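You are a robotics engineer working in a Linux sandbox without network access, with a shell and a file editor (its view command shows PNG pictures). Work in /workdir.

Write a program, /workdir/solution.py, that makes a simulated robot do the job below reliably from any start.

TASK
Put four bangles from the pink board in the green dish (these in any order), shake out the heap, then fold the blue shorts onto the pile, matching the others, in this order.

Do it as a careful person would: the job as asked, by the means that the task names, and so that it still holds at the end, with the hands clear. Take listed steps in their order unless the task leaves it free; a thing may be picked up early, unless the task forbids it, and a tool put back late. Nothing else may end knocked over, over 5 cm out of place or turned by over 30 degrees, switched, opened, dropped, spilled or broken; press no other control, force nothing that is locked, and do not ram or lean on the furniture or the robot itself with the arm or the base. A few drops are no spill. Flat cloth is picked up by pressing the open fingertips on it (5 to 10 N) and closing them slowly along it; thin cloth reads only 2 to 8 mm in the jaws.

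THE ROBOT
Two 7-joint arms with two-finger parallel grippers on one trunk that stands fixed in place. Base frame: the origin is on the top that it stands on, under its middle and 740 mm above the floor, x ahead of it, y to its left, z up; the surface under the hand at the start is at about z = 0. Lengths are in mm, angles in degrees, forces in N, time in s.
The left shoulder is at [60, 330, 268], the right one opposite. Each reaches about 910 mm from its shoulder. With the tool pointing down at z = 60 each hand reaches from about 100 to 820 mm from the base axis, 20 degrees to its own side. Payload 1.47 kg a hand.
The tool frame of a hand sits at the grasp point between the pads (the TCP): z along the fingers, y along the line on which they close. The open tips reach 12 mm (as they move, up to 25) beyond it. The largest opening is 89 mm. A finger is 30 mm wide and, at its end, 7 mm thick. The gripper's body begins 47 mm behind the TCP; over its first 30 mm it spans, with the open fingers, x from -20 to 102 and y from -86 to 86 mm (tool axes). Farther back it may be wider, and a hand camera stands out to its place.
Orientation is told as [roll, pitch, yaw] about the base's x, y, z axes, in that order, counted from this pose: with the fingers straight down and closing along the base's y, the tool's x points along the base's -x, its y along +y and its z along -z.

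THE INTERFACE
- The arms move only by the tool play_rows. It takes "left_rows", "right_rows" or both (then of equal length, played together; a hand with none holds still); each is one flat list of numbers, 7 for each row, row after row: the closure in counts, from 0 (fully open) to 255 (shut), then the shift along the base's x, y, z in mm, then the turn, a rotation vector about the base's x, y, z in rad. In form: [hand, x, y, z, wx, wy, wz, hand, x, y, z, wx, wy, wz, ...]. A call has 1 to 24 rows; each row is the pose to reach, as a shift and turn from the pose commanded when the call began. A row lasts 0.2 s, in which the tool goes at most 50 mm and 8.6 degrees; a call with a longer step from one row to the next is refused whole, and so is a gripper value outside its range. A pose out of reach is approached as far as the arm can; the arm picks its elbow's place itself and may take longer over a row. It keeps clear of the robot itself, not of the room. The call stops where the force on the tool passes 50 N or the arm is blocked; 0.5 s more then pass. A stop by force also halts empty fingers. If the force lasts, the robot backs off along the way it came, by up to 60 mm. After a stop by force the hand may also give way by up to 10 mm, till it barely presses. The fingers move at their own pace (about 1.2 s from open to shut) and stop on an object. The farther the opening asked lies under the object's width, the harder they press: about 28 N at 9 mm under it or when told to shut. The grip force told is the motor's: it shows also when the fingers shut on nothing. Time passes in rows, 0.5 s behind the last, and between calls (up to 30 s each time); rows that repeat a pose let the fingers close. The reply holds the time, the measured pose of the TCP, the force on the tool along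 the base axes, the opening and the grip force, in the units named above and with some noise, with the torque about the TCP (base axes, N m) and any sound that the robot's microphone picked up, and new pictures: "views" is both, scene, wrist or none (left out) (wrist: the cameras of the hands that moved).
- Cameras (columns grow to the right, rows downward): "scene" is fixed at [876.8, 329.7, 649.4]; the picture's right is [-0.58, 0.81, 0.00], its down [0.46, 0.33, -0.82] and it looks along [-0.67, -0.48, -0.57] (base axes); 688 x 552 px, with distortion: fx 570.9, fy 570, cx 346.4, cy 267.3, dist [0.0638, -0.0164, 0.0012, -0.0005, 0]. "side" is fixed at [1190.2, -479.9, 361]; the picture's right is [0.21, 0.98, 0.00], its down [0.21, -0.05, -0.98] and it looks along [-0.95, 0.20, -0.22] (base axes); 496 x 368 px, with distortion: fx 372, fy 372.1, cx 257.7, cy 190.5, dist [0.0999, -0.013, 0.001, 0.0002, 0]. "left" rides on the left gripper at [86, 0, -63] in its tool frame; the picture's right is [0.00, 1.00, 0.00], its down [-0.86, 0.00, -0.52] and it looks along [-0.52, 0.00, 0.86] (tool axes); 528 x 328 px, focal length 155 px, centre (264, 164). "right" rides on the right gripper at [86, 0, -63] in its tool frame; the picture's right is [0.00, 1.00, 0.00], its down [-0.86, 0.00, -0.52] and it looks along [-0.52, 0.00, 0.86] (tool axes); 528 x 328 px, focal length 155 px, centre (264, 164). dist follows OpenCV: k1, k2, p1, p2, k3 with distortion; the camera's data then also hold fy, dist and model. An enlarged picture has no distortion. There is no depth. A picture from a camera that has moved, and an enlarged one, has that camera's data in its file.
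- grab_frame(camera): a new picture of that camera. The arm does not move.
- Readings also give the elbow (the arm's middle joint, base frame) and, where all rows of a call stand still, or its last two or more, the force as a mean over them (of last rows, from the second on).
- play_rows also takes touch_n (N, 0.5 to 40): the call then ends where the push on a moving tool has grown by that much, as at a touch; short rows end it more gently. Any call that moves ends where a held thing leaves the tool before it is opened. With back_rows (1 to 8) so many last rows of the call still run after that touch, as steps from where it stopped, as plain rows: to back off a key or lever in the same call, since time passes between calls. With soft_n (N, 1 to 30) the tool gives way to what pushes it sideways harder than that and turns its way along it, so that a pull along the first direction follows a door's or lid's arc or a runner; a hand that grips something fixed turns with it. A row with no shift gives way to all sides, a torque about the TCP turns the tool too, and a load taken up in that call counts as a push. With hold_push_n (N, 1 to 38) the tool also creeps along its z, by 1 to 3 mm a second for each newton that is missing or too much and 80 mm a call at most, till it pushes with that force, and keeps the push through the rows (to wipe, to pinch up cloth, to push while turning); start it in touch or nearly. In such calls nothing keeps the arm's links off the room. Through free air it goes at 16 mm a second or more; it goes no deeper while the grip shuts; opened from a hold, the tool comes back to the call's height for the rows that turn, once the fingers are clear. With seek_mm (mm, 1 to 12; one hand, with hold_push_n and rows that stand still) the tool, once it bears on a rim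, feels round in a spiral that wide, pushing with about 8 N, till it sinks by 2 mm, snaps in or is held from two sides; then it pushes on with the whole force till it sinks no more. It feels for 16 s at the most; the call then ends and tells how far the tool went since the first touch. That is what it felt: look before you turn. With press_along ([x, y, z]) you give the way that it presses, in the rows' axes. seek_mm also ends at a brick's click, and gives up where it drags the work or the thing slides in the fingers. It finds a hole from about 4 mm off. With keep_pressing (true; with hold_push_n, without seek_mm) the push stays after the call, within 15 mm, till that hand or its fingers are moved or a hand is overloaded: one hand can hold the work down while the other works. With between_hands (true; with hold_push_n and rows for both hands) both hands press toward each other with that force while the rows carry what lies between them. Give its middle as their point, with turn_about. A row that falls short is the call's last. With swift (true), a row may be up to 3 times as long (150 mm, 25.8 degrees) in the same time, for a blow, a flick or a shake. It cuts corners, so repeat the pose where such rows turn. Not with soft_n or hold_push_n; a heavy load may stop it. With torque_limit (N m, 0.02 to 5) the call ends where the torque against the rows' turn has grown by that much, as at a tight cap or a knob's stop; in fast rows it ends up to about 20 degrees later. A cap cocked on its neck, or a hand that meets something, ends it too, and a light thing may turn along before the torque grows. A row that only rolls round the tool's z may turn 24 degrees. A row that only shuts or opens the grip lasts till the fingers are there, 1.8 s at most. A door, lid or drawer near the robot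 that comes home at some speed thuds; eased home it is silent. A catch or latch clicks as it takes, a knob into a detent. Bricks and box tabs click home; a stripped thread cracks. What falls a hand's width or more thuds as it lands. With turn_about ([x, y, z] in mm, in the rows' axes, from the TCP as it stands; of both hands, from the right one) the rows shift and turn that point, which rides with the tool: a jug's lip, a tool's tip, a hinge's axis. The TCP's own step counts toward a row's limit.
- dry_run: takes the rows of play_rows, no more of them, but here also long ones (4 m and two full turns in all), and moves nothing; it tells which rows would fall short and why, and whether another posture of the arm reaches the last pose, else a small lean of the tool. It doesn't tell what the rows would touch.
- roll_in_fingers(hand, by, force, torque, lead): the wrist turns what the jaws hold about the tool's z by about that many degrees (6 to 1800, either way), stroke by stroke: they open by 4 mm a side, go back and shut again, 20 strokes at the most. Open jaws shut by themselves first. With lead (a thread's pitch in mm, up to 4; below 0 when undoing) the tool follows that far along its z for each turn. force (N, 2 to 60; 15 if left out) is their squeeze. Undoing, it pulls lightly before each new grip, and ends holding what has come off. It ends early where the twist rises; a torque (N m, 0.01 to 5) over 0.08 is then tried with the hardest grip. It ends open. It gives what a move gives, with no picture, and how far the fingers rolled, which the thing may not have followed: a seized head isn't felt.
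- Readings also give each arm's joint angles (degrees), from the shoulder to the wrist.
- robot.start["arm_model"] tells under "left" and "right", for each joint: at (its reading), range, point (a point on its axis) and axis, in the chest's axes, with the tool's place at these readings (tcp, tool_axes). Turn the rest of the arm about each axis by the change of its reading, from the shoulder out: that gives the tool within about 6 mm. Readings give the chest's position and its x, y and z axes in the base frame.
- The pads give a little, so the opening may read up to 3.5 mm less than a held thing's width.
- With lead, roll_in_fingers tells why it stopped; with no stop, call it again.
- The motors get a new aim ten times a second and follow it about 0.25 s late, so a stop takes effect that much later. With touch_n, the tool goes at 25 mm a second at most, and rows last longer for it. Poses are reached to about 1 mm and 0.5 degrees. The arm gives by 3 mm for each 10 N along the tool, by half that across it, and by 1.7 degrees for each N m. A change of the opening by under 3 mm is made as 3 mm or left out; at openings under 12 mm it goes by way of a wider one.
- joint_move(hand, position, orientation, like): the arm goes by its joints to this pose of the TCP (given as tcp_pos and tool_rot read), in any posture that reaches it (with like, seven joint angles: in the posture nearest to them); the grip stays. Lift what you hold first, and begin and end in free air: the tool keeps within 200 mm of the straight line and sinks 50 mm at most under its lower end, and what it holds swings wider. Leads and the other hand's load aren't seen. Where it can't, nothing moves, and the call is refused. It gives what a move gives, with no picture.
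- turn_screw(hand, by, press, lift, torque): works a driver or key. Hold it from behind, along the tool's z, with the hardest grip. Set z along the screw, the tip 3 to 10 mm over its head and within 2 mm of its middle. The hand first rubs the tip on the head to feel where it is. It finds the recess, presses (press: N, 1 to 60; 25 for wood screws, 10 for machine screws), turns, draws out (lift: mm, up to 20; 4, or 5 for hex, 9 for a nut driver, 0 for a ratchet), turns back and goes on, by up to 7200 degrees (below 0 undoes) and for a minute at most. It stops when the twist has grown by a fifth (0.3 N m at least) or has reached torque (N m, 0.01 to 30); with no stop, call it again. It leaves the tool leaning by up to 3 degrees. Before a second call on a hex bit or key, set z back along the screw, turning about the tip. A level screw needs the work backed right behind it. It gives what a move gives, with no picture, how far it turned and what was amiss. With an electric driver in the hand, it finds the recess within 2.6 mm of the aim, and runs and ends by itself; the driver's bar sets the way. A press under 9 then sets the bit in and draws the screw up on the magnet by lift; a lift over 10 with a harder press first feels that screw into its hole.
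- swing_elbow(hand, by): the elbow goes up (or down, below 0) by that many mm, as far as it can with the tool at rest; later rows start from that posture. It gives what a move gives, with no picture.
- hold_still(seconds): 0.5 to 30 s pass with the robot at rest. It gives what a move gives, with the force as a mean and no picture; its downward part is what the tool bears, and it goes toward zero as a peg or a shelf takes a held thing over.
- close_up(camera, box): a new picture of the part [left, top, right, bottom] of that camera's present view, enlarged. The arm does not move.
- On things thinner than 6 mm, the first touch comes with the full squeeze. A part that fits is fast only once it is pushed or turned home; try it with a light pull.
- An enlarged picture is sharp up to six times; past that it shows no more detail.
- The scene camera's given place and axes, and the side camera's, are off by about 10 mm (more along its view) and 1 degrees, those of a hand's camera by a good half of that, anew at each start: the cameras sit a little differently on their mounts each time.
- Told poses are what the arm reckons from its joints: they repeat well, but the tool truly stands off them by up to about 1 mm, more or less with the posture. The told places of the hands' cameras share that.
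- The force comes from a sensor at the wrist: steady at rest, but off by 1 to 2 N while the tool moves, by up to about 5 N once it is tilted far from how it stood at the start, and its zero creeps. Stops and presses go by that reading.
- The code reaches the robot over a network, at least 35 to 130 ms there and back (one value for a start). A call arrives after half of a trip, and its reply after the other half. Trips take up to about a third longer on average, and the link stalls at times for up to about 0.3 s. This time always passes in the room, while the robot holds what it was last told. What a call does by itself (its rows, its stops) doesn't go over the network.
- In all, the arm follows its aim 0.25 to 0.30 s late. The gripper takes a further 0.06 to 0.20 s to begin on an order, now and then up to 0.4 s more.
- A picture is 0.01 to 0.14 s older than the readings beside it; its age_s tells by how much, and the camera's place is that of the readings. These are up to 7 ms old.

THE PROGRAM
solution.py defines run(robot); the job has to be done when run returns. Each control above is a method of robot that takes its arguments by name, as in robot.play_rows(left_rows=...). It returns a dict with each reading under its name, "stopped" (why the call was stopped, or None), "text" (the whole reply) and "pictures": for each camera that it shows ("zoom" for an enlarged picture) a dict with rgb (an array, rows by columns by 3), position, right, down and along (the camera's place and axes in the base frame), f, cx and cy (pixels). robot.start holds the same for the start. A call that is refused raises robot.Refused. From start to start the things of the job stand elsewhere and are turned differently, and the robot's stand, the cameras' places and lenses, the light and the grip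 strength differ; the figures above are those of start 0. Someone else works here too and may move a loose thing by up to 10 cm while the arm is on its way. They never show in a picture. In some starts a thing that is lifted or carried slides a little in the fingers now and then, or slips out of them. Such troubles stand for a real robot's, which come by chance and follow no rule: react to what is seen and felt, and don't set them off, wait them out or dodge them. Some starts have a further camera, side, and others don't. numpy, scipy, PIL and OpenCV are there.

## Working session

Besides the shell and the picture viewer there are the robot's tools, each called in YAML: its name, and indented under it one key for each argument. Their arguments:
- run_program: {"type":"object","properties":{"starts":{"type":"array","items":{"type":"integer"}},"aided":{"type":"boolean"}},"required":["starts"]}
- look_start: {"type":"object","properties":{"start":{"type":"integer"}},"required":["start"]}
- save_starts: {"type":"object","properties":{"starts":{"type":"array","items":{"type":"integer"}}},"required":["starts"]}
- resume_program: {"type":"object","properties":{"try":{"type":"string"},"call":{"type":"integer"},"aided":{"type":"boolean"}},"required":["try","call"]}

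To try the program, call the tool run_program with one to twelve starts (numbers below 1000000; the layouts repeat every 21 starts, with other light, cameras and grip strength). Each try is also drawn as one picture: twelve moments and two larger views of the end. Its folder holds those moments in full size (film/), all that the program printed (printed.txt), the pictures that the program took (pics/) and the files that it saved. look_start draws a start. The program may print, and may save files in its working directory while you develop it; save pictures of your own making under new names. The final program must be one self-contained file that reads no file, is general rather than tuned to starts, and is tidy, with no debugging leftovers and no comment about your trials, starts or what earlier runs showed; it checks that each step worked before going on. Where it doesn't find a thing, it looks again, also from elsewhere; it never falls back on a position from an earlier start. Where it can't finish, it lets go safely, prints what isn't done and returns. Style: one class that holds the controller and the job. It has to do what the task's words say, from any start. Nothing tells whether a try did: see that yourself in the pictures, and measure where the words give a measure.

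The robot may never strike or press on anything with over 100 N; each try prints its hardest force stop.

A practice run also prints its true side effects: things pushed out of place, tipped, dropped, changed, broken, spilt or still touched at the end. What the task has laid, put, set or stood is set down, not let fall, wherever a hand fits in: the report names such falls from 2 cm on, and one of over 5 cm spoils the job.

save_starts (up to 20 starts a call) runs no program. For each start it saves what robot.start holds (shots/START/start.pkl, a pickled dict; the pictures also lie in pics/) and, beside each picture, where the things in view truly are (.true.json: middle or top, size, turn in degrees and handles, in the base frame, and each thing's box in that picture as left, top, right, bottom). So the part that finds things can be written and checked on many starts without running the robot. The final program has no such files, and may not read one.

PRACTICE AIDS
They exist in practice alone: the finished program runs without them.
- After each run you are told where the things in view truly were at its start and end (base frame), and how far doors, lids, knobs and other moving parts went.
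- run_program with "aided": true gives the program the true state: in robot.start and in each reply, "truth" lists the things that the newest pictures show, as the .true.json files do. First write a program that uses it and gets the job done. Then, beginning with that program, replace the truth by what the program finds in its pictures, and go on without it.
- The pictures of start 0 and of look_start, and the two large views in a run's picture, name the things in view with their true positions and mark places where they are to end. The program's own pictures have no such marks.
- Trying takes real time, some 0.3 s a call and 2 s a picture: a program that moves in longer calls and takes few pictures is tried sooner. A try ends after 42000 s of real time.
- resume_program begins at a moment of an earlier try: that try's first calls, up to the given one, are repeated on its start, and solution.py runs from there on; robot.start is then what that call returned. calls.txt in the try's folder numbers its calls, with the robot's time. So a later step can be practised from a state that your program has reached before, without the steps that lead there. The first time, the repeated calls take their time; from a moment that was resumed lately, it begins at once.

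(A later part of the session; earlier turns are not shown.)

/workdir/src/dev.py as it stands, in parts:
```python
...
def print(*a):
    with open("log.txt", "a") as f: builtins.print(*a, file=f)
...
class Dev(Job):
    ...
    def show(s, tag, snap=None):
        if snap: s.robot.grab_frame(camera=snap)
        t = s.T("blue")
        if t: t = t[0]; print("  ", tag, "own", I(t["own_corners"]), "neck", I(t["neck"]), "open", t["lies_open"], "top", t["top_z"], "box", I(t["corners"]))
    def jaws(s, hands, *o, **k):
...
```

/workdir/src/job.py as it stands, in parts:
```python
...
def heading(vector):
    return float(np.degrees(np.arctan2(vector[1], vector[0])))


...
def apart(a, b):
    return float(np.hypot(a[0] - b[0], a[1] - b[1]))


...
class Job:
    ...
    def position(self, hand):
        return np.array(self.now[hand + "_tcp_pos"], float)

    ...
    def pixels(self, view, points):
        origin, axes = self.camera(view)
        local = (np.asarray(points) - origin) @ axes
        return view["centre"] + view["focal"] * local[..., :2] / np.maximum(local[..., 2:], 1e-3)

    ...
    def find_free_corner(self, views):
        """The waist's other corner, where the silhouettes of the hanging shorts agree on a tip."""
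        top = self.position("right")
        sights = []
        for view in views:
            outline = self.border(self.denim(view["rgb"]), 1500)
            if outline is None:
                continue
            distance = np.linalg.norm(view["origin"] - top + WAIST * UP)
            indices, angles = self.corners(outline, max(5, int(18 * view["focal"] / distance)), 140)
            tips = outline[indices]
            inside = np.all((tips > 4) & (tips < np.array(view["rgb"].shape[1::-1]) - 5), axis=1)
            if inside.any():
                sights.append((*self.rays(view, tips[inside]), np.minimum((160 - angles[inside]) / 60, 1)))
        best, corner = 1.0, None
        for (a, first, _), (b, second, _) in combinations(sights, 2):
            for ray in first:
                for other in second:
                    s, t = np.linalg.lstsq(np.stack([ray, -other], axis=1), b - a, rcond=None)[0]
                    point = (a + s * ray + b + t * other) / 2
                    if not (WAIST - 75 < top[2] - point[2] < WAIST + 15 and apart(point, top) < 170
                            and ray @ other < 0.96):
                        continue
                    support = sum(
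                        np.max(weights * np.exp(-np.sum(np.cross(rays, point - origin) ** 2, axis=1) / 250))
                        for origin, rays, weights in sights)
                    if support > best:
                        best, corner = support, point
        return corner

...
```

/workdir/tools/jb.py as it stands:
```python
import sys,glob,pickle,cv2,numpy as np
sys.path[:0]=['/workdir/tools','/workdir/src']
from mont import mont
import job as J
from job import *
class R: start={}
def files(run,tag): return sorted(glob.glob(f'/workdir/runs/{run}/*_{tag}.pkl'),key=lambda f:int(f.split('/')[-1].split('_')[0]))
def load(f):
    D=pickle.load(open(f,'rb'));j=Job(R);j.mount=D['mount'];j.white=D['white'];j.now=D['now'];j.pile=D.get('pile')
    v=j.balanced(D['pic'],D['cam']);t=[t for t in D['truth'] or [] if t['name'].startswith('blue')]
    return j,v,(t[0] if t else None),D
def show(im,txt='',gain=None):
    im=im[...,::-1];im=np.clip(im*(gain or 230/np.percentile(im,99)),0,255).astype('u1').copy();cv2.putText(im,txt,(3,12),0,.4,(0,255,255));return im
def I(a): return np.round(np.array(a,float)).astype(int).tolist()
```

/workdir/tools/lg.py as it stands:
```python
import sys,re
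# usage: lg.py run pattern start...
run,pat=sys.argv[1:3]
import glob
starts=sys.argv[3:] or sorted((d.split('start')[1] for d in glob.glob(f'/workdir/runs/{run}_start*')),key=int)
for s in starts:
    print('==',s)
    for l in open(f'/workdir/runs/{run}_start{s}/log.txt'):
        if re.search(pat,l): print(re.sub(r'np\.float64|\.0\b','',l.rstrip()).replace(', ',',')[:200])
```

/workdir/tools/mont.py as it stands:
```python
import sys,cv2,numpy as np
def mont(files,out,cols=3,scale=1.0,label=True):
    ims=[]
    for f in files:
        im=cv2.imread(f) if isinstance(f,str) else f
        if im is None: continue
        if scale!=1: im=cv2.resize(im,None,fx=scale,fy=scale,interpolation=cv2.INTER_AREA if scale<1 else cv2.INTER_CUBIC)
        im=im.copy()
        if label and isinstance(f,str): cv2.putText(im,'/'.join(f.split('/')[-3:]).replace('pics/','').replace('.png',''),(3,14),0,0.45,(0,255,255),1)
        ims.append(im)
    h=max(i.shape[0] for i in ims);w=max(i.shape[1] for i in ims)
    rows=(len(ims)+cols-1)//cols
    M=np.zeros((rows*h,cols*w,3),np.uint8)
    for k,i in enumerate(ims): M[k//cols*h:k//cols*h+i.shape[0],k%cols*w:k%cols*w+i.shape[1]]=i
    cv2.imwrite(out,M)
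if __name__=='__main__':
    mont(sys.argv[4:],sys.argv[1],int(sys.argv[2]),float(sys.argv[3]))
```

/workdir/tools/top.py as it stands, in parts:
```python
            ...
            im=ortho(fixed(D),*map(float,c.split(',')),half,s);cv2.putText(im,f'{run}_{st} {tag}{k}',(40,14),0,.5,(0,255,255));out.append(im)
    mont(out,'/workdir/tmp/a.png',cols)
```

run_program:
  starts: [0,1,2,3,4,6,8,11,12,13,14,15]
  aided: true

```text
start 0: the program ran to its end; ended at 152 s after 116 calls; force stops 0; side effects: denim shorts is still touched; picture: runs/032_start0/film.png
truly, at the start (base frame, mm): bangle middle [531.0, -172.0, 14.0], turned 71.0 degrees; keep dish top [488.0, 99.0, 10.0], turned 86.0 degrees; bangle middle [431.0, -35.0, 15.0], turned -94.0 degrees; bangle middle [530.0, -62.0, 15.0], turned 27.0 degrees; bangle middle [430.0, -318.0, 9.0], turned 39.0 degrees; blue denim shorts middle [187.0, -687.0, 33.0], its own corners (two of the hem, then the upper outer ends) [[115.0, -749.0, 1.0], [232.0, -732.0, 1.0], [238.0, -666.0, 3.0], [64.0, -624.0, 6.0]], the middle of its top edge [225.0, -589.0, 1.0], 24% lying open; folded cream shorts middle [245.0, 32.0, 34.0], turned 88.0 degrees; pink board middle [330.0, 19.0, 3.0], turned 86.0 degrees; folded black shorts middle [253.0, 29.0, 15.0], turned 85.0 degrees; green dish middle [488.0, 99.0, 19.0], turned 86.0 degrees
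truly, at the end (base frame, mm): bangle middle [521.0, 131.0, 19.0], turned -133.0 degrees; keep dish top [488.0, 99.0, 10.0], turned 86.0 degrees; bangle middle [458.0, 135.0, 19.0], turned 31.0 degrees; bangle middle [517.0, 68.0, 19.0], turned 71.0 degrees; bangle middle [455.0, 72.0, 19.0], turned 40.0 degrees; blue denim shorts middle [365.0, -443.0, 300.0], its own corners (two of the hem, then the upper outer ends) [[348.0, -434.0, 179.0], [389.0, -530.0, 2.0], [266.0, -367.0, 270.0], [359.0, -416.0, 601.0]], the middle of its top edge [300.0, -417.0, 436.0], 14% lying open; folded cream shorts middle [245.0, 32.0, 34.0], turned 88.0 degrees; folded black shorts middle [253.0, 29.0, 15.0], turned 85.0 degrees; pink board middle [330.0, 19.0, 3.0], turned 86.0 degrees
truly, parts that move: pink mailer front wall turns from 90 (shut) to 0 (open) degrees: 0 at the start, 0 to 0 on the way, 0 at the end; pink mailer left front ear turns from 90 (shut) to 0 (open) degrees: -0 at the start, -0 to -0 on the way, -0 at the end; pink mailer right front ear turns from 90 (shut) to 0 (open) degrees: -0 at the start, -0 to -0 on the way, -0 at the end; pink mailer left inner wall turns from 90 (shut) to 0 (open) degrees: 0 at the start, 0 to 0 on the way, 0 at the end; pink mailer left wall top turns from 90 (shut) to 0 (open) degrees: 0 at the start, 0 to 0 on the way, 0 at the end

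start 1: the program ran to its end; ended at 166 s after 123 calls; force stops 0; side effects: denim shorts is still touched; picture: runs/032_start1/film.png
truly, at the start (base frame, mm): bangle middle [553.0, -103.0, 13.0], turned 87.0 degrees; keep dish top [471.0, 159.0, 10.0], turned 89.0 degrees; bangle middle [424.0, -61.0, 15.0], turned -91.0 degrees; bangle middle [507.0, 18.0, 15.0], turned -91.0 degrees; bangle middle [421.0, 22.0, 15.0], turned -91.0 degrees; blue denim shorts middle [241.0, -706.0, 33.0], its own corners (two of the hem, then the upper outer ends) [[173.0, -774.0, 1.0], [288.0, -748.0, 1.0], [290.0, -682.0, 3.0], [114.0, -652.0, 6.0]], the middle of its top edge [272.0, -606.0, 1.0], 24% lying open; folded cream shorts middle [232.0, 80.0, 34.0], turned 90.0 degrees; folded black shorts middle [242.0, 81.0, 15.0], turned 88.0 degrees; pink board middle [318.0, 71.0, 3.0], turned 89.0 degrees; green dish middle [471.0, 159.0, 19.0], turned 89.0 degrees
truly, at the end (base frame, mm): bangle middle [503.0, 189.0, 19.0], turned -92.0 degrees; keep dish top [471.0, 159.0, 10.0], turned 89.0 degrees; bangle middle [440.0, 189.0, 19.0], turned -101.0 degrees; bangle middle [502.0, 127.0, 19.0], turned -50.0 degrees; bangle middle [439.0, 127.0, 19.0], turned 81.0 degrees; blue denim shorts middle [361.0, -408.0, 274.0], its own corners (two of the hem, then the upper outer ends) [[314.0, -372.0, 146.0], [430.0, -426.0, 2.0], [274.0, -446.0, 267.0], [350.0, -400.0, 590.0]], the middle of its top edge [325.0, -435.0, 405.0], 14% lying open
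truly, parts that move: pink mailer front wall turns from 90 (shut) to 0 (open) degrees: 0 at the start, 0 to 0 on the way, 0 at the end; pink mailer right front ear turns from 90 (shut) to 0 (open) degrees: -0 at the start, -0 to -0 on the way, -0 at the end; pink mailer left front ear turns from 90 (shut) to 0 (open) degrees: -0 at the start, -0 to -0 on the way, -0 at the end; pink mailer left outer wall turns from 90 (shut) to 0 (open) degrees: 0 at the start, 0 to 0 on the way, 0 at the end

start 2: the program ran to its end; ended at 147 s after 116 calls; force stops 0; side effects: denim shorts is still touched; picture: runs/032_start2/film.png
truly, at the start (base frame, mm): bangle middle [571.0, -136.0, 15.0], turned -28.0 degrees; keep dish top [486.0, -1.0, 10.0], turned 91.0 degrees; bangle middle [531.0, -223.0, 15.0], turned -89.0 degrees; bangle middle [472.0, -364.0, 9.0], turned -30.0 degrees; bangle middle [439.0, -139.0, 15.0], turned -89.0 degrees; blue denim shorts middle [248.0, -807.0, 33.0], its own corners (two of the hem, then the upper outer ends) [[186.0, -879.0, 1.0], [300.0, -845.0, 1.0], [296.0, -778.0, 3.0], [117.0, -763.0, 6.0]], the middle of its top edge [272.0, -704.0, 1.0], 24% lying open; green dish middle [486.0, -1.0, 19.0], turned 91.0 degrees; pink board middle [335.0, -92.0, 3.0], turned 91.0 degrees; folded cream shorts middle [249.0, -86.0, 34.0], turned 92.0 degrees; folded black shorts middle [259.0, -83.0, 15.0], turned 89.0 degrees
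truly, at the end (base frame, mm): bangle middle [517.0, 31.0, 19.0], turned -126.0 degrees; keep dish top [486.0, -1.0, 10.0], turned 91.0 degrees; bangle middle [455.0, 31.0, 19.0], turned -23.0 degrees; bangle middle [518.0, -32.0, 19.0], turned -93.0 degrees; bangle middle [455.0, -32.0, 19.0], turned -28.0 degrees; blue denim shorts middle [366.0, -440.0, 298.0], its own corners (two of the hem, then the upper outer ends) [[343.0, -432.0, 171.0], [410.0, -521.0, 2.0], [258.0, -379.0, 271.0], [359.0, -417.0, 600.0]], the middle of its top edge [299.0, -422.0, 437.0], 13% lying open; folded cream shorts middle [249.0, -86.0, 34.0], turned 92.0 degrees; folded black shorts middle [259.0, -83.0, 15.0], turned 89.0 degrees; pink board middle [335.0, -92.0, 3.0], turned 91.0 degrees; green dish middle [486.0, -1.0, 19.0], turned 91.0 degrees
truly, parts that move: pink mailer left front ear turns from 90 (shut) to 0 (open) degrees: -0 at the start, -0 to -0 on the way, -0 at the end; pink mailer front wall turns from 90 (shut) to 0 (open) degrees: 0 at the start, 0 to 0 on the way, 0 at the end; pink mailer right front ear turns from 90 (shut) to 0 (open) degrees: -0 at the start, -0 to -0 on the way, -0 at the end

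start 3: the program ran to its end; ended at 155 s after 117 calls; force stops 0; side effects: denim shorts is still touched; picture: runs/032_start3/film.png
truly, at the start (base frame, mm): bangle middle [527.0, -122.0, 15.0], turned 119.0 degrees; keep dish top [482.0, 121.0, 10.0], turned 87.0 degrees; bangle middle [543.0, -23.0, 15.0], turned 15.0 degrees; bangle middle [427.0, -14.0, 15.0], turned -93.0 degrees; bangle middle [426.0, -96.0, 15.0], turned -93.0 degrees; blue denim shorts middle [143.0, -727.0, 33.0], its own corners (two of the hem, then the upper outer ends) [[99.0, -812.0, 2.0], [201.0, -752.0, 1.0], [182.0, -689.0, 3.0], [5.0, -715.0, 6.0]], the middle of its top edge [142.0, -622.0, 1.0], 24% lying open; green dish middle [482.0, 121.0, 19.0], turned 87.0 degrees; pink board middle [326.0, 40.0, 3.0], turned 87.0 degrees; folded cream shorts middle [241.0, 52.0, 34.0], turned 88.0 degrees; folded black shorts middle [249.0, 50.0, 15.0], turned 85.0 degrees
truly, at the end (base frame, mm): bangle middle [516.0, 151.0, 19.0], turned 165.0 degrees; keep dish top [482.0, 121.0, 10.0], turned 87.0 degrees; bangle middle [454.0, 154.0, 19.0], turned 18.0 degrees; bangle middle [513.0, 89.0, 19.0], turned -51.0 degrees; bangle middle [450.0, 92.0, 19.0], turned 117.0 degrees; blue denim shorts middle [365.0, -443.0, 299.0], its own corners (two of the hem, then the upper outer ends) [[343.0, -434.0, 176.0], [402.0, -535.0, 2.0], [257.0, -362.0, 269.0], [358.0, -416.0, 601.0]], the middle of its top edge [292.0, -411.0, 438.0], 13% lying open; folded cream shorts middle [241.0, 52.0, 34.0], turned 88.0 degrees; folded black shorts middle [249.0, 50.0, 15.0], turned 85.0 degrees; pink board middle [326.0, 40.0, 3.0], turned 87.0 degrees

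start 4: the program ran to its end; ended at 251 s after 177 calls; force stops 0; side effects: denim shorts is still touched; picture: runs/032_start4/film.png
truly, at the start (base frame, mm): bangle middle [429.0, -249.0, 9.0], turned 140.0 degrees; keep dish top [464.0, 177.0, 10.0], turned 94.0 degrees; bangle middle [521.0, -43.0, 15.0], turned -86.0 degrees; bangle middle [425.0, 36.0, 15.0], turned -86.0 degrees; bangle middle [547.0, 45.0, 15.0], turned -112.0 degrees; blue denim shorts middle [115.0, -661.0, 33.0], its own corners (two of the hem, then the upper outer ends) [[43.0, -723.0, 1.0], [160.0, -706.0, 1.0], [166.0, -640.0, 3.0], [-8.0, -598.0, 6.0]], the middle of its top edge [153.0, -563.0, 1.0], 24% lying open; folded cream shorts middle [232.0, 79.0, 34.0], turned 95.0 degrees; folded black shorts middle [241.0, 85.0, 15.0], turned 92.0 degrees; pink board middle [318.0, 77.0, 3.0], turned 94.0 degrees; green dish middle [464.0, 177.0, 19.0], turned 94.0 degrees
truly, at the end (base frame, mm): bangle middle [500.0, 212.0, 19.0], turned 163.0 degrees; keep dish top [464.0, 177.0, 10.0], turned 94.0 degrees; bangle middle [437.0, 208.0, 19.0], turned -89.0 degrees; bangle middle [503.0, 149.0, 19.0], turned 154.0 degrees; bangle middle [442.0, 146.0, 19.0], turned -89.0 degrees; blue denim shorts middle [404.0, -329.0, 5.0], its own corners (two of the hem, then the upper outer ends) [[632.0, -597.0, 18.0], [616.0, -36.0, -1.0], [188.0, -145.0, 5.0], [194.0, -511.0, 8.0]], the middle of its top edge [178.0, -332.0, 2.0], 90% lying open; label feeder middle [253.0, -530.0, -232.0], turned 90.0 degrees; earrings middle [284.0, -340.0, -253.0], turned 86.0 degrees; returns board middle [194.0, -340.0, -267.0], turned 90.0 degrees; purple hanger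 bar middle [154.0, -490.0, -347.0], turned 90.0 degrees; teal hanger bar middle [154.0, -535.0, -347.0], turned 90.0 degrees; pink hanger bar middle [154.0, -445.0, -347.0], turned 90.0 degrees; yellow hanger bar middle [154.0, -400.0, -347.0], turned 90.0 degrees; pink mailer left inner wall middle [214.0, -187.0, -268.0], turned to 0.0 degrees (shut 90.0, open 0.0); hanger hook middle [260.0, -311.0, -343.0], turned 90.0 degrees; pink mailer left wall top middle [214.0, -157.0, -268.0], turned to 0.0 degrees (shut 90.0, open 0.0)
truly, parts that move: pink mailer front wall turns from 90 (shut) to 0 (open) degrees: 0 at the start, 0 to 0 on the way, 0 at the end; pink mailer right front ear turns from 90 (shut) to 0 (open) degrees: -0 at the start, -0 to -0 on the way, -0 at the end; pink mailer left front ear turns from 90 (shut) to 0 (open) degrees: -0 at the start, -0 to -0 on the way, -0 at the end; pink mailer right outer wall turns from 90 (shut) to 0 (open) degrees: 0 at the start, 0 to 0 on the way, 0 at the end; pink mailer left inner wall turns from 90 (shut) to 0 (open) degrees: 0 at the start, 0 to 0 on the way, 0 at the end; pink mailer left wall top turns from 90 (shut) to 0 (open) degrees: 0 at the start, 0 to 0 on the way, 0 at the end; pink mailer left outer wall turns from 90 (shut) to 0 (open) degrees: 0 at the start, 0 to 0 on the way, 0 at the end

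start 6: the program ran to its end; ended at 155 s after 118 calls; force stops 0; side effects: denim shorts is still touched; picture: runs/032_start6/film.png
truly, at the start (base frame, mm): bangle middle [564.0, 55.0, 15.0], turned 175.0 degrees; keep dish top [479.0, 171.0, 10.0], turned 93.0 degrees; bangle middle [533.0, -49.0, 15.0], turned -87.0 degrees; bangle middle [414.0, -273.0, 9.0], turned -2.0 degrees; bangle middle [438.0, 31.0, 15.0], turned -87.0 degrees; blue denim shorts middle [98.0, -720.0, 33.0], its own corners (two of the hem, then the upper outer ends) [[54.0, -805.0, 1.0], [156.0, -746.0, 1.0], [138.0, -682.0, 3.0], [-40.0, -708.0, 6.0]], the middle of its top edge [97.0, -615.0, 1.0], 24% lying open; pink board middle [331.0, 74.0, 3.0], turned 93.0 degrees; green dish middle [479.0, 171.0, 19.0], turned 93.0 degrees; folded cream shorts middle [245.0, 77.0, 34.0], turned 94.0 degrees; folded black shorts middle [254.0, 83.0, 15.0], turned 91.0 degrees
truly, at the end (base frame, mm): bangle middle [509.0, 204.0, 19.0], turned 175.0 degrees; keep dish top [479.0, 171.0, 10.0], turned 93.0 degrees; bangle middle [446.0, 201.0, 19.0], turned -80.0 degrees; bangle middle [512.0, 142.0, 19.0], turned -89.0 degrees; bangle middle [450.0, 138.0, 19.0], turned 6.0 degrees; blue denim shorts middle [364.0, -446.0, 310.0], its own corners (two of the hem, then the upper outer ends) [[342.0, -430.0, 186.0], [384.0, -540.0, 2.0], [281.0, -334.0, 282.0], [356.0, -411.0, 607.0]], the middle of its top edge [298.0, -391.0, 447.0], 13% lying open; folded cream shorts middle [245.0, 77.0, 34.0], turned 94.0 degrees; folded black shorts middle [254.0, 83.0, 15.0], turned 91.0 degrees
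truly, parts that move: pink mailer front wall turns from 90 (shut) to 0 (open) degrees: 0 at the start, 0 to 0 on the way, 0 at the end; pink mailer right front ear turns from 90 (shut) to 0 (open) degrees: -0 at the start, -0 to -0 on the way, -0 at the end; pink mailer left front ear turns from 90 (shut) to 0 (open) degrees: -0 at the start, -0 to -0 on the way, -0 at the end; pink mailer left inner wall turns from 90 (shut) to 0 (open) degrees: 0 at the start, 0 to 0 on the way, 0 at the end; pink mailer left wall top turns from 90 (shut) to 0 (open) degrees: 0 at the start, 0 to 0 on the way, 0 at the end

start 8: the program ran to its end; ended at 155 s after 123 calls; force stops 0; side effects: denim shorts is still touched; picture: runs/032_start8/film.png
truly, at the start (base frame, mm): bangle middle [426.0, -56.0, 15.0], turned -84.0 degrees; keep dish top [459.0, 86.0, 10.0], turned 96.0 degrees; bangle middle [517.0, -38.0, 15.0], turned -74.0 degrees; bangle middle [544.0, -143.0, 15.0], turned 36.0 degrees; bangle middle [395.0, -342.0, 9.0], turned -135.0 degrees; blue denim shorts middle [107.0, -794.0, 33.0], its own corners (two of the hem, then the upper outer ends) [[29.0, -850.0, 1.0], [147.0, -843.0, 1.0], [159.0, -777.0, 3.0], [-11.0, -721.0, 6.0]], the middle of its top edge [153.0, -700.0, 1.0], 24% lying open; folded cream shorts middle [232.0, -22.0, 34.0], turned 98.0 degrees; folded black shorts middle [240.0, -19.0, 15.0], turned 95.0 degrees; pink board middle [318.0, -20.0, 3.0], turned 96.0 degrees; green dish middle [459.0, 86.0, 19.0], turned 96.0 degrees
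truly, at the end (base frame, mm): bangle middle [487.0, 123.0, 19.0], turned -89.0 degrees; keep dish top [459.0, 86.0, 10.0], turned 96.0 degrees; bangle middle [425.0, 115.0, 19.0], turned -83.0 degrees; bangle middle [494.0, 59.0, 19.0], turned 37.0 degrees; bangle middle [432.0, 52.0, 19.0], turned -131.0 degrees; blue denim shorts middle [363.0, -444.0, 312.0], its own corners (two of the hem, then the upper outer ends) [[347.0, -421.0, 186.0], [364.0, -540.0, 3.0], [291.0, -339.0, 282.0], [355.0, -407.0, 606.0]], the middle of its top edge [302.0, -397.0, 445.0], 14% lying open; folded cream shorts middle [232.0, -22.0, 34.0], turned 98.0 degrees; folded black shorts middle [240.0, -19.0, 15.0], turned 95.0 degrees; pink board middle [318.0, -20.0, 3.0], turned 96.0 degrees

start 11: the program ran to its end; ended at 158 s after 121 calls; force stops 0; side effects: denim shorts is still touched; picture: runs/032_start11/film.png
truly, at the start (base frame, mm): bangle middle [462.0, -340.0, 9.0], turned 117.0 degrees; keep dish top [461.0, 50.0, 10.0], turned 93.0 degrees; bangle middle [547.0, -88.0, 15.0], turned -128.0 degrees; bangle middle [421.0, -91.0, 15.0], turned -87.0 degrees; bangle middle [550.0, -183.0, 15.0], turned -141.0 degrees; blue denim shorts middle [230.0, -821.0, 33.0], its own corners (two of the hem, then the upper outer ends) [[180.0, -903.0, 1.0], [286.0, -851.0, 1.0], [272.0, -786.0, 3.0], [93.0, -800.0, 6.0]], the middle of its top edge [236.0, -717.0, 1.0], 24% lying open; folded cream shorts middle [229.0, -47.0, 34.0], turned 95.0 degrees; pink board middle [315.0, -49.0, 3.0], turned 93.0 degrees; green dish middle [461.0, 50.0, 19.0], turned 93.0 degrees; folded black shorts middle [237.0, -41.0, 15.0], turned 92.0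 degrees
truly, at the end (base frame, mm): bangle middle [492.0, 85.0, 19.0], turned -140.0 degrees; keep dish top [461.0, 50.0, 10.0], turned 93.0 degrees; bangle middle [429.0, 83.0, 19.0], turned -129.0 degrees; bangle middle [495.0, 23.0, 19.0], turned -138.0 degrees; bangle middle [433.0, 20.0, 19.0], turned 117.0 degrees; blue denim shorts middle [364.0, -442.0, 311.0], its own corners (two of the hem, then the upper outer ends) [[346.0, -419.0, 186.0], [371.0, -542.0, 3.0], [289.0, -340.0, 282.0], [356.0, -407.0, 605.0]], the middle of its top edge [302.0, -397.0, 444.0], 14% lying open; folded cream shorts middle [229.0, -47.0, 34.0], turned 95.0 degrees; folded black shorts middle [237.0, -41.0, 15.0], turned 92.0 degrees; pink board middle [315.0, -49.0, 3.0], turned 93.0 degrees
truly, parts that move: pink mailer front wall turns from 90 (shut) to 0 (open) degrees: 0 at the start, 0 to 0 on the way, 0 at the end; pink mailer left front ear turns from 90 (shut) to 0 (open) degrees: -0 at the start, -0 to -0 on the way, -0 at the end; pink mailer right front ear turns from 90 (shut) to 0 (open) degrees: -0 at the start, -0 to -0 on the way, -0 at the end

start 12: the program ran to its end; ended at 206 s after 153 calls; force stops 0; side effects: none; picture: runs/032_start12/film.png
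truly, at the start (base frame, mm): bangle middle [531.0, -229.0, 15.0], turned 29.0 degrees; keep dish top [495.0, 10.0, 10.0], turned 88.0 degrees; bangle middle [419.0, -339.0, 9.0], turned -60.0 degrees; bangle middle [582.0, -120.0, 15.0], turned -165.0 degrees; bangle middle [442.0, -126.0, 15.0], turned -92.0 degrees; blue denim shorts middle [220.0, -822.0, 33.0], its own corners (two of the hem, then the upper outer ends) [[132.0, -859.0, 1.0], [249.0, -879.0, 1.0], [275.0, -817.0, 3.0], [122.0, -725.0, 6.0]], the middle of its top edge [287.0, -741.0, 1.0], 24% lying open; folded cream shorts middle [254.0, -65.0, 34.0], turned 90.0 degrees; folded black shorts middle [264.0, -65.0, 15.0], turned 87.0 degrees; pink board middle [340.0, -75.0, 3.0], turned 88.0 degrees; green dish middle [495.0, 10.0, 19.0], turned 88.0 degrees
truly, at the end (base frame, mm): bangle middle [462.0, -20.0, 19.0], turned -99.0 degrees; keep dish top [495.0, 10.0, 10.0], turned 88.0 degrees; bangle middle [526.0, 40.0, 19.0], turned -155.0 degrees; bangle middle [464.0, 42.0, 19.0], turned 33.0 degrees; bangle middle [524.0, -22.0, 19.0], turned -59.0 degrees; blue denim shorts middle [432.0, -364.0, 6.0], its own corners (two of the hem, then the upper outer ends) [[640.0, -607.0, 7.0], [631.0, -117.0, -77.0], [220.0, -165.0, 63.0], [194.0, -522.0, 7.0]], the middle of its top edge [203.0, -338.0, 2.0], 85% lying open; folded black shorts middle [264.0, -65.0, 15.0], turned 87.0 degrees; folded cream shorts middle [255.0, -65.0, 34.0], turned 90.0 degrees

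start 13: the program ran to its end; ended at 138 s after 112 calls; force stops 0; side effects: none; picture: runs/032_start13/film.png
truly, at the start (base frame, mm): bangle middle [427.0, 5.0, 15.0], turned -83.0 degrees; keep dish top [458.0, 147.0, 10.0], turned 97.0 degrees; bangle middle [528.0, -69.0, 15.0], turned -83.0 degrees; bangle middle [482.0, -272.0, 9.0], turned -159.0 degrees; bangle middle [531.0, 19.0, 15.0], turned 166.0 degrees; blue denim shorts middle [137.0, -642.0, 33.0], its own corners (two of the hem, then the upper outer ends) [[80.0, -719.0, 1.0], [190.0, -677.0, 1.0], [182.0, -611.0, 3.0], [3.0, -608.0, 6.0]], the middle of its top edge [153.0, -539.0, 1.0], 24% lying open; green dish middle [458.0, 147.0, 19.0], turned 97.0 degrees; pink board middle [318.0, 39.0, 3.0], turned 97.0 degrees; folded cream shorts middle [232.0, 36.0, 34.0], turned 98.0 degrees; folded black shorts middle [240.0, 38.0, 15.0], turned 96.0 degrees
truly, at the end (base frame, mm): bangle middle [486.0, 183.0, 19.0], turned -126.0 degrees; keep dish top [458.0, 147.0, 10.0], turned 97.0 degrees; bangle middle [424.0, 176.0, 19.0], turned 168.0 degrees; bangle middle [495.0, 122.0, 19.0], turned -82.0 degrees; bangle middle [432.0, 113.0, 19.0], turned -155.0 degrees; blue denim shorts middle [362.0, -412.0, 31.0], its own corners (two of the hem, then the upper outer ends) [[347.0, -391.0, 2.0], [455.0, -443.0, 2.0], [240.0, -409.0, 1.0], [226.0, -498.0, 6.0]], the middle of its top edge [292.0, -426.0, 33.0], 24% lying open; yellow small plug middle [341.0, 395.0, 6.0], turned 90.0 degrees; yellow wide plug middle [340.0, 455.0, 6.0], turned 90.0 degrees; green dish middle [458.0, 147.0, 19.0], turned 97.0 degrees; yellow lead middle [459.0, 425.0,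 2.0]; white small plug middle [339.0, 509.0, 6.0], turned 90.0 degrees; folded cream shorts middle [232.0, 36.0, 34.0], turned 98.0 degrees; pink board middle [318.0, 39.0, 3.0], turned 97.0 degrees
truly, parts that move: pink mailer front wall turns from 90 (shut) to 0 (open) degrees: 0 at the start, 0 to 0 on the way, 0 at the end; pink mailer left front ear turns from 90 (shut) to 0 (open) degrees: -0 at the start, -0 to -0 on the way, -0 at the end; pink mailer right front ear turns from 90 (shut) to 0 (open) degrees: -0 at the start, -0 to -0 on the way, -0 at the end; pink mailer left outer wall turns from 90 (shut) to 0 (open) degrees: 0 at the start, 0 to 0 on the way, 0 at the end; pink mailer right outer wall turns from 90 (shut) to 0 (open) degrees: 0 at the start, 0 to 0 on the way, 0 at the end

start 14: the program ran to its end; ended at 147 s after 126 calls; force stops 0; side effects: denim shorts is still touched; picture: runs/032_start14/film.png
truly, at the start (base frame, mm): bangle middle [415.0, -108.0, 15.0], turned -94.0 degrees; keep dish top [472.0, 26.0, 10.0], turned 86.0 degrees; bangle middle [448.0, -338.0, 9.0], turned -88.0 degrees; bangle middle [544.0, -106.0, 15.0], turned 93.0 degrees; bangle middle [542.0, -221.0, 14.0], turned 32.0 degrees; blue denim shorts middle [122.0, -752.0, 33.0], its own corners (two of the hem, then the upper outer ends) [[52.0, -817.0, 1.0], [168.0, -797.0, 1.0], [173.0, -730.0, 3.0], [-2.0, -693.0, 6.0]], the middle of its top edge [158.0, -654.0, 1.0], 24% lying open; folded cream shorts middle [230.0, -41.0, 34.0], turned 87.0 degrees; folded black shorts middle [238.0, -43.0, 15.0], turned 85.0 degrees; pink board middle [315.0, -54.0, 3.0], turned 86.0 degrees; green dish middle [472.0,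 26.0, 19.0], turned 86.0 degrees
truly, at the end (base frame, mm): bangle middle [505.0, 55.0, 19.0], turned -137.0 degrees; keep dish top [472.0, 26.0, 10.0], turned 86.0 degrees; bangle middle [443.0, 60.0, 19.0], turned 94.0 degrees; bangle middle [502.0, -7.0, 19.0], turned 31.0 degrees; bangle middle [440.0, -3.0, 19.0], turned -82.0 degrees; blue denim shorts middle [363.0, -436.0, 295.0], its own corners (two of the hem, then the upper outer ends) [[343.0, -427.0, 172.0], [390.0, -525.0, 2.0], [263.0, -356.0, 270.0], [358.0, -414.0, 599.0]], the middle of its top edge [299.0, -404.0, 434.0], 13% lying open; folded cream shorts middle [230.0, -41.0, 34.0], turned 87.0 degrees; folded black shorts middle [238.0, -43.0, 15.0], turned 85.0 degrees; pink board middle [315.0, -54.0, 3.0], turned 86.0 degrees; green dish middle [472.0, 26.0, 19.0], turned 86.0 degrees
truly, parts that move: pink mailer front wall turns from 90 (shut) to 0 (open) degrees: 0 at the start, 0 to 0 on the way, 0 at the end; pink mailer left front ear turns from 90 (shut) to 0 (open) degrees: -0 at the start, -0 to -0 on the way, -0 at the end; pink mailer right front ear turns from 90 (shut) to 0 (open) degrees: -0 at the start, -0 to -0 on the way, -0 at the end

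start 15: the program ran to its end; ended at 153 s after 116 calls; force stops 0; side effects: denim shorts is still touched; picture: runs/032_start15/film.png
truly, at the start (base frame, mm): bangle middle [551.0, -183.0, 15.0], turned -119.0 degrees; keep dish top [475.0, 39.0, 10.0], turned 91.0 degrees; bangle middle [479.0, -325.0, 9.0], turned 141.0 degrees; bangle middle [515.0, -100.0, 15.0], turned -89.0 degrees; bangle middle [429.0, -100.0, 15.0], turned -89.0 degrees; blue denim shorts middle [214.0, -847.0, 32.0], its own corners (two of the hem, then the upper outer ends) [[151.0, -919.0, 2.0], [265.0, -885.0, 1.0], [262.0, -819.0, 3.0], [84.0, -802.0, 6.0]], the middle of its top edge [239.0, -745.0, 1.0], 24% lying open; green dish middle [475.0, 39.0, 19.0], turned 91.0 degrees; pink board middle [324.0, -53.0, 3.0], turned 91.0 degrees; folded cream shorts middle [239.0, -47.0, 34.0], turned 92.0 degrees; folded black shorts middle [248.0, -44.0, 15.0], turned 89.0 degrees
truly, at the end (base frame, mm): bangle middle [505.0, 72.0, 19.0], turned -87.0 degrees; keep dish top [475.0, 39.0, 10.0], turned 91.0 degrees; bangle middle [443.0, 70.0, 19.0], turned -84.0 degrees; bangle middle [506.0, 9.0, 19.0], turned -122.0 degrees; bangle middle [444.0, 9.0, 19.0], turned 143.0 degrees; blue denim shorts middle [365.0, -443.0, 297.0], its own corners (two of the hem, then the upper outer ends) [[343.0, -430.0, 168.0], [393.0, -528.0, 2.0], [261.0, -363.0, 269.0], [359.0, -416.0, 599.0]], the middle of its top edge [294.0, -416.0, 436.0], 13% lying open; folded cream shorts middle [239.0, -47.0, 34.0], turned 92.0 degrees; folded black shorts middle [248.0, -44.0, 15.0], turned 89.0 degrees; pink board middle [324.0, -53.0, 3.0], turned 91.0 degrees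; green dish middle [475.0, 39.0, 19.0], turned 91.0 degrees
```

```bash
cd /workdir; python3 tools/lg.py 032 'shut|Error|STOP|  open ' | sed 's/q\[.*//' | cut -c1-110 | tr '\n' ';' | sed 's/==/\n/g'; grep -A12 'hung' runs/032_start0/log.txt | cut -c1-170 | head -14
```

```text
 0;  shut #101 t=127 | r p[83,-628,29] f[2,0,7] g6.9/13 ;  shut #116 t=152 | l p[270,-279,266] f[-1,1,0] g0/23 ;    raise RuntimeError(f"the {hand} hand holds nothing");RuntimeError: the left hand holds nothing;
 1;  shut #107 t=139 | r p[129,-655,28] f[0,0,7] g8.5/14 ;  shut #122 t=166 | l p[304,-309,274] f[0,0,0] g0/22 ;    raise RuntimeError(f"the {hand} hand holds nothing");RuntimeError: the left hand holds nothing;
 2;  shut #101 t=126 | r p[135,-763,29] f[0,0,7] g6.8/10 ;  shut #116 t=147 | l p[295,-272,274] f[0,0,0] g0/18 ;    raise RuntimeError(f"the {hand} hand holds nothing");RuntimeError: the left hand holds nothing;
 3;  shut #102 t=130 | r p[22,-714,29] f[2,2,8] g7.7/13 ;  shut #117 t=154 | l p[265,-276,266] f[0,-1,-1] g0/21 ;    raise RuntimeError(f"the {hand} hand holds nothing");RuntimeError: the left hand holds nothing;
 4;  shut #128 t=159 | r p[13,-605,31] f[2,1,10] g6.3/23 ;  shut #143 t=182 | l p[400,-357,275] f[0,0,0] g3.5/18 ;  open ([184,-332,0],0.4,[[181,171],[238,213],[267,236],[289,258]]);  shut #162 t=219 | l p[513,-88,30] f[-3,4,7] g10.5/28 ;  open ([184,-323,0],0.7,[[184,174],[245,241],[277,275],[300,304]]);  shut #174 t=246 | l p[216,-491,31] f[1,1,8] g7.7/10 ;  shut #177 t=251 | r p[518,-603,28] f[-1,1,7] g0/23 ;    raise RuntimeError(f"the {hand} hand holds nothing");RuntimeError: the right hand holds nothing;
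 6;  shut #103 t=132 | r p[-19,-699,28] f[1,0,7] g8.5/12 ;  shut #118 t=155 | l p[265,-287,266] f[1,-1,0] g0/23 ;    raise RuntimeError(f"the {hand} hand holds nothing");RuntimeError: the left hand holds nothing;
 8;  shut #108 t=134 | r p[13,-725,29] f[1,1,8] g8/16 ;  shut #123 t=155 | l p[271,-279,268] f[2,2,-1] g0/22 ;    raise RuntimeError(f"the {hand} hand holds nothing");RuntimeError: the left hand holds nothing;
 11;  shut #106 t=136 | r p[116,-793,28] f[0,0,7] g8.4/11 ;  shut #121 t=158 | l p[270,-268,270] f[0,0,0] g0/22 ;    raise RuntimeError(f"the {hand} hand holds nothing");RuntimeError: the left hand holds nothing;
 12;  shut #118 t=142 | r p[138,-732,28] f[1,0,7] g8/15 ;  shut #133 t=170 | l p[303,-360,277] f[0,2,0] g3.4/8 ;  open ([206,-342,0],-5.3,[[193,177],[238,230],[259,267],[277,289]]);    raise RuntimeError(f"the {hand} hand does not reach the cloth");RuntimeError: the left hand does not reach the cloth;
 13;  shut #109 t=131 | r p[22,-609,29] f[1,1,7] g8.5/10 ;  STOP stopped in row 1 (right hand): the held thing left the tool; the commanded pose is now the measured one;    raise RuntimeError(stopped);RuntimeError: stopped in row 1 (right hand): the held thing left the tool; the commanded pose is now the measu;
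 14;  shut #111 t=125 | r p[16,-697,29] f[1,0,7] g7.1/25 ;  shut #126 t=147 | l p[267,-273,267] f[0,0,0] g0/23 ;    raise RuntimeError(f"the {hand} hand holds nothing");RuntimeError: the left hand holds nothing;
 15;  shut #101 t=130 | r p[102,-804,29] f[2,1,8] g6.8/13 ;  shut #116 t=153 | l p[288,-267,270] f[0,0,0] g0/23 ;    raise RuntimeError(f"the {hand} hand holds nothing");RuntimeError: the left hand holds nothing;hung #103 t=132 | l p[330, 329, 380] f[0, 0, 0] g88.8/0 q[22, -40, -13, 125, -8, 94, -109] | r p[350, -420, 625] f[0, 0, -3] g6.4/12 q[-82, -30, 22, 75, 34, 117, 44]
  view #105 t=136 | l p[370, -199, 270] f[-1, 1, 0] g88.8/0 q[52, 8, -4, 126, 120, 50, -140]
  view #107 t=138 | l p[450, -220, 290] f[-1, 1, 0] g88.8/0 q[44, 27, -8, 95, 89, 70, -119]
  view #109 t=140 | l p[530, -280, 291] f[-1, 1, 0] g88.8/0 q[36, 66, -5, 35, 86, 85, -100]
  view #111 t=142 | l p[532, -284, 275] f[-1, 1, -1] g88.8/0 q[35, 78, -4, 20, 89, 87, -98]
   hang own [[350, -433, 178], [389, -530, 2], [267, -366, 270], [359, -415, 601]] neck [301, -417, 436] open 0.14 top 614.0 box [[449, -500, 30], [399, -356, 151], [266,
  shut #116 t=152 | l p[270, -279, 266] f[-1, 1, 0] g0.0/23 q[20, 97, 102, 122, 15, -76, -107]
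fold_shorts #116 t=152 | l p[270, -279, 266] f[-1, 1, 0] g0.0/23 q[20, 97, 102, 122, 15, -76, -107] | r p[350, -420, 626] f[0, 0, -3] g6.4/12 q[-82, -30, 22, 75, 34, 117,
 in run
    print(self.fold_shorts())
          ~~~~~~~~~~~~~~~~^^
  File "solution.py", line 972, in f
    try: return inner(s, *a, **k)
```

```bash
cd /workdir && python3 - <<'E'
import sys;sys.path.insert(0,'tools')
from jb import *
out=[]
for st in (0,8,4):
  for k in range(4):
    f=files(f'032_start{st}','hang')[k];j,v,t,D=load(f)
    im=show(v['rgb'],'',240)
    u=j.pixels(v,np.array(t['own_corners'][2],float));cv2.circle(im,(int(u[0]),int(u[1])),4,(0,0,255))
    im=im[:250,120:420].copy();cv2.putText(im,f'{st}/{k} {I(t["own_corners"][2])}',(3,12),0,.4,(0,255,255));out.append(im)
mont(out,'tmp/a.png',4)
E
```

```text
(no output)
```

View /workdir/tmp/a.png

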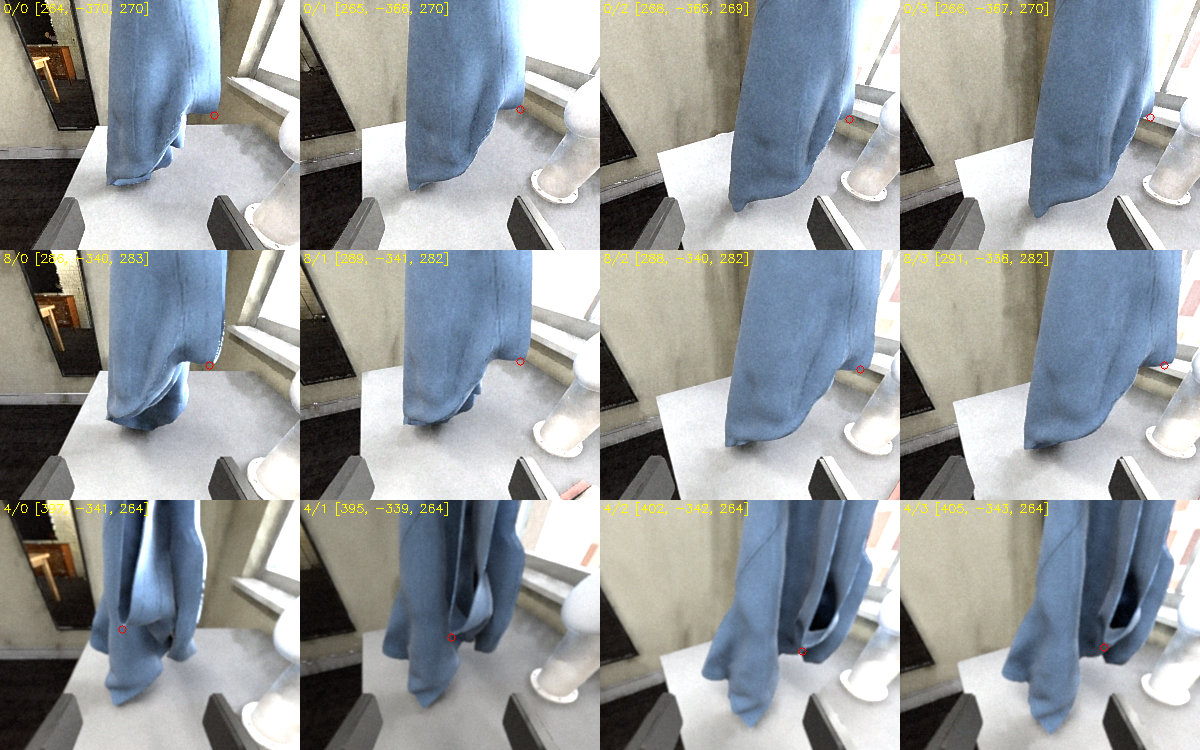

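```bash
cd /workdir && sed -i 's/WAIST - 75 < top\[2\] - point\[2\] < WAIST + 15 and apart(point, top) < 170/WAIST - 55 < top[2] - point[2] < WAIST + 5 and 40 < apart(point, top) < 160/' src/job.py && python3 - <<'E'
import sys;sys.path.insert(0,'tools')
from jb import *
for st in (0,1,2,3,4,6,8,11,12,14,15):
    L=[load(f) for f in files(f'032_start{st}','hang')[:3]];j=L[0][0];W=np.array(L[1][2]['own_corners'][2],float)
    c=j.find_free_corner([l[1] for l in L]);top=j.position('right')
    print(st,I(W),'psi',round(heading(W-top)),'r',round(apart(W,top)),'drop',round(top[2]-W[2]),'err',c is not None and I(c-W))
E
grep -E 'dish|rings|bangle' runs/032_start4/log.txt | cut -c1-150; tail -12 runs/032_start12/log.txt | grep -v '^ *File\|~\|^    ' | cut -c1-200 | head -4;  grep -B3 STOP runs/032_start13/log.txt | cut -c1-150; tail -4 runs/032_start13/calls.txt
```

```text
0 [265, -366, 270] psi 147 r 101 drop 355 err [1, -4, 6]
1 [270, -441, 267] psi -166 r 83 drop 359 err False
2 [262, -377, 270] psi 154 r 98 drop 355 err [-8, -3, 5]
3 [261, -357, 269] psi 144 r 109 drop 356 err [-3, -10, 1]
4 [395, -339, 264] psi 61 r 93 drop 360 err False
6 [281, -334, 282] psi 129 r 111 drop 343 err [0, -2, 17]
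8 [289, -341, 282] psi 127 r 100 drop 344 err [-7, 4, 9]
11 [283, -342, 283] psi 131 r 102 drop 342 err [2, -4, 1]
12 [299, -346, 265] psi 125 r 89 drop 360 err [-2, 5, 7]
14 [263, -353, 270] psi 142 r 109 drop 355 err [6, -5, 11]
15 [261, -363, 269] psi 147 r 106 drop 355 err [2, 5, 6]
  dish [7, 1] stored []
  rings err [[8, 9], [3, 8], [7, 5], [4, -3]] pile err ([0, 4], np.float64(-0.1))
  dish [7, 2] stored [[39, 44]]
  dish [7, 2] stored [[-29, 33], [37, 43]]
  dish [7, 2] stored [[40, -31], [-29, 34], [37, 41]]
  dish [7, 2] stored [[40, -32], [-29, 33], [38, 41]]
  rings err [[60, -4]] pile err ([0, 4], np.float64(-0.2))
  dish [7, 2] stored [[-24, -34], [39, -31], [-29, 33], [2, 4], [37, 42]]
store_bangles #116 t=141 | l p[330, 329, 380] f[0, 0, 0] g88.9/0 q[21, -40, -13, 126, -8, 94, -110] | r p[427, 126, 170] f[0, 0, 0] g88.5/0 q[33, 17, 
RuntimeError: the left hand does not reach the cloth

hang #110 t=135 | l p[331, 329, 380] f[0, 0, 0] g88.8/0 q[10, -39, -6, 125, -4, 94, -115] | r p[299, -514, 448] f[0, 0, -2] g7.1/6 q[-42, -28, 2, 107,
pick_corner #110 t=135 | l p[331, 329, 380] f[0, 0, 0] g88.8/0 q[10, -39, -6, 125, -4, 94, -115] | r p[299, -514, 448] f[0, 0, -2] g7.1/6 q[-42, -28, 
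hung #111 t=137 | l p[331, 329, 380] f[0, 0, 0] g88.8/0 q[10, -39, -6, 125, -4, 94, -115] | r p[351, -419, 624] f[1, 0, -4] g6.0/4 q[-43, -25, 8, 76, 
  STOP stopped in row 1 (right hand): the held thing left the tool; the commanded pose is now the measured one
109 131.3 s play_rows
110 135.1 s play_rows
111 136.9 s play_rows
112 137.6 s play_rows
```

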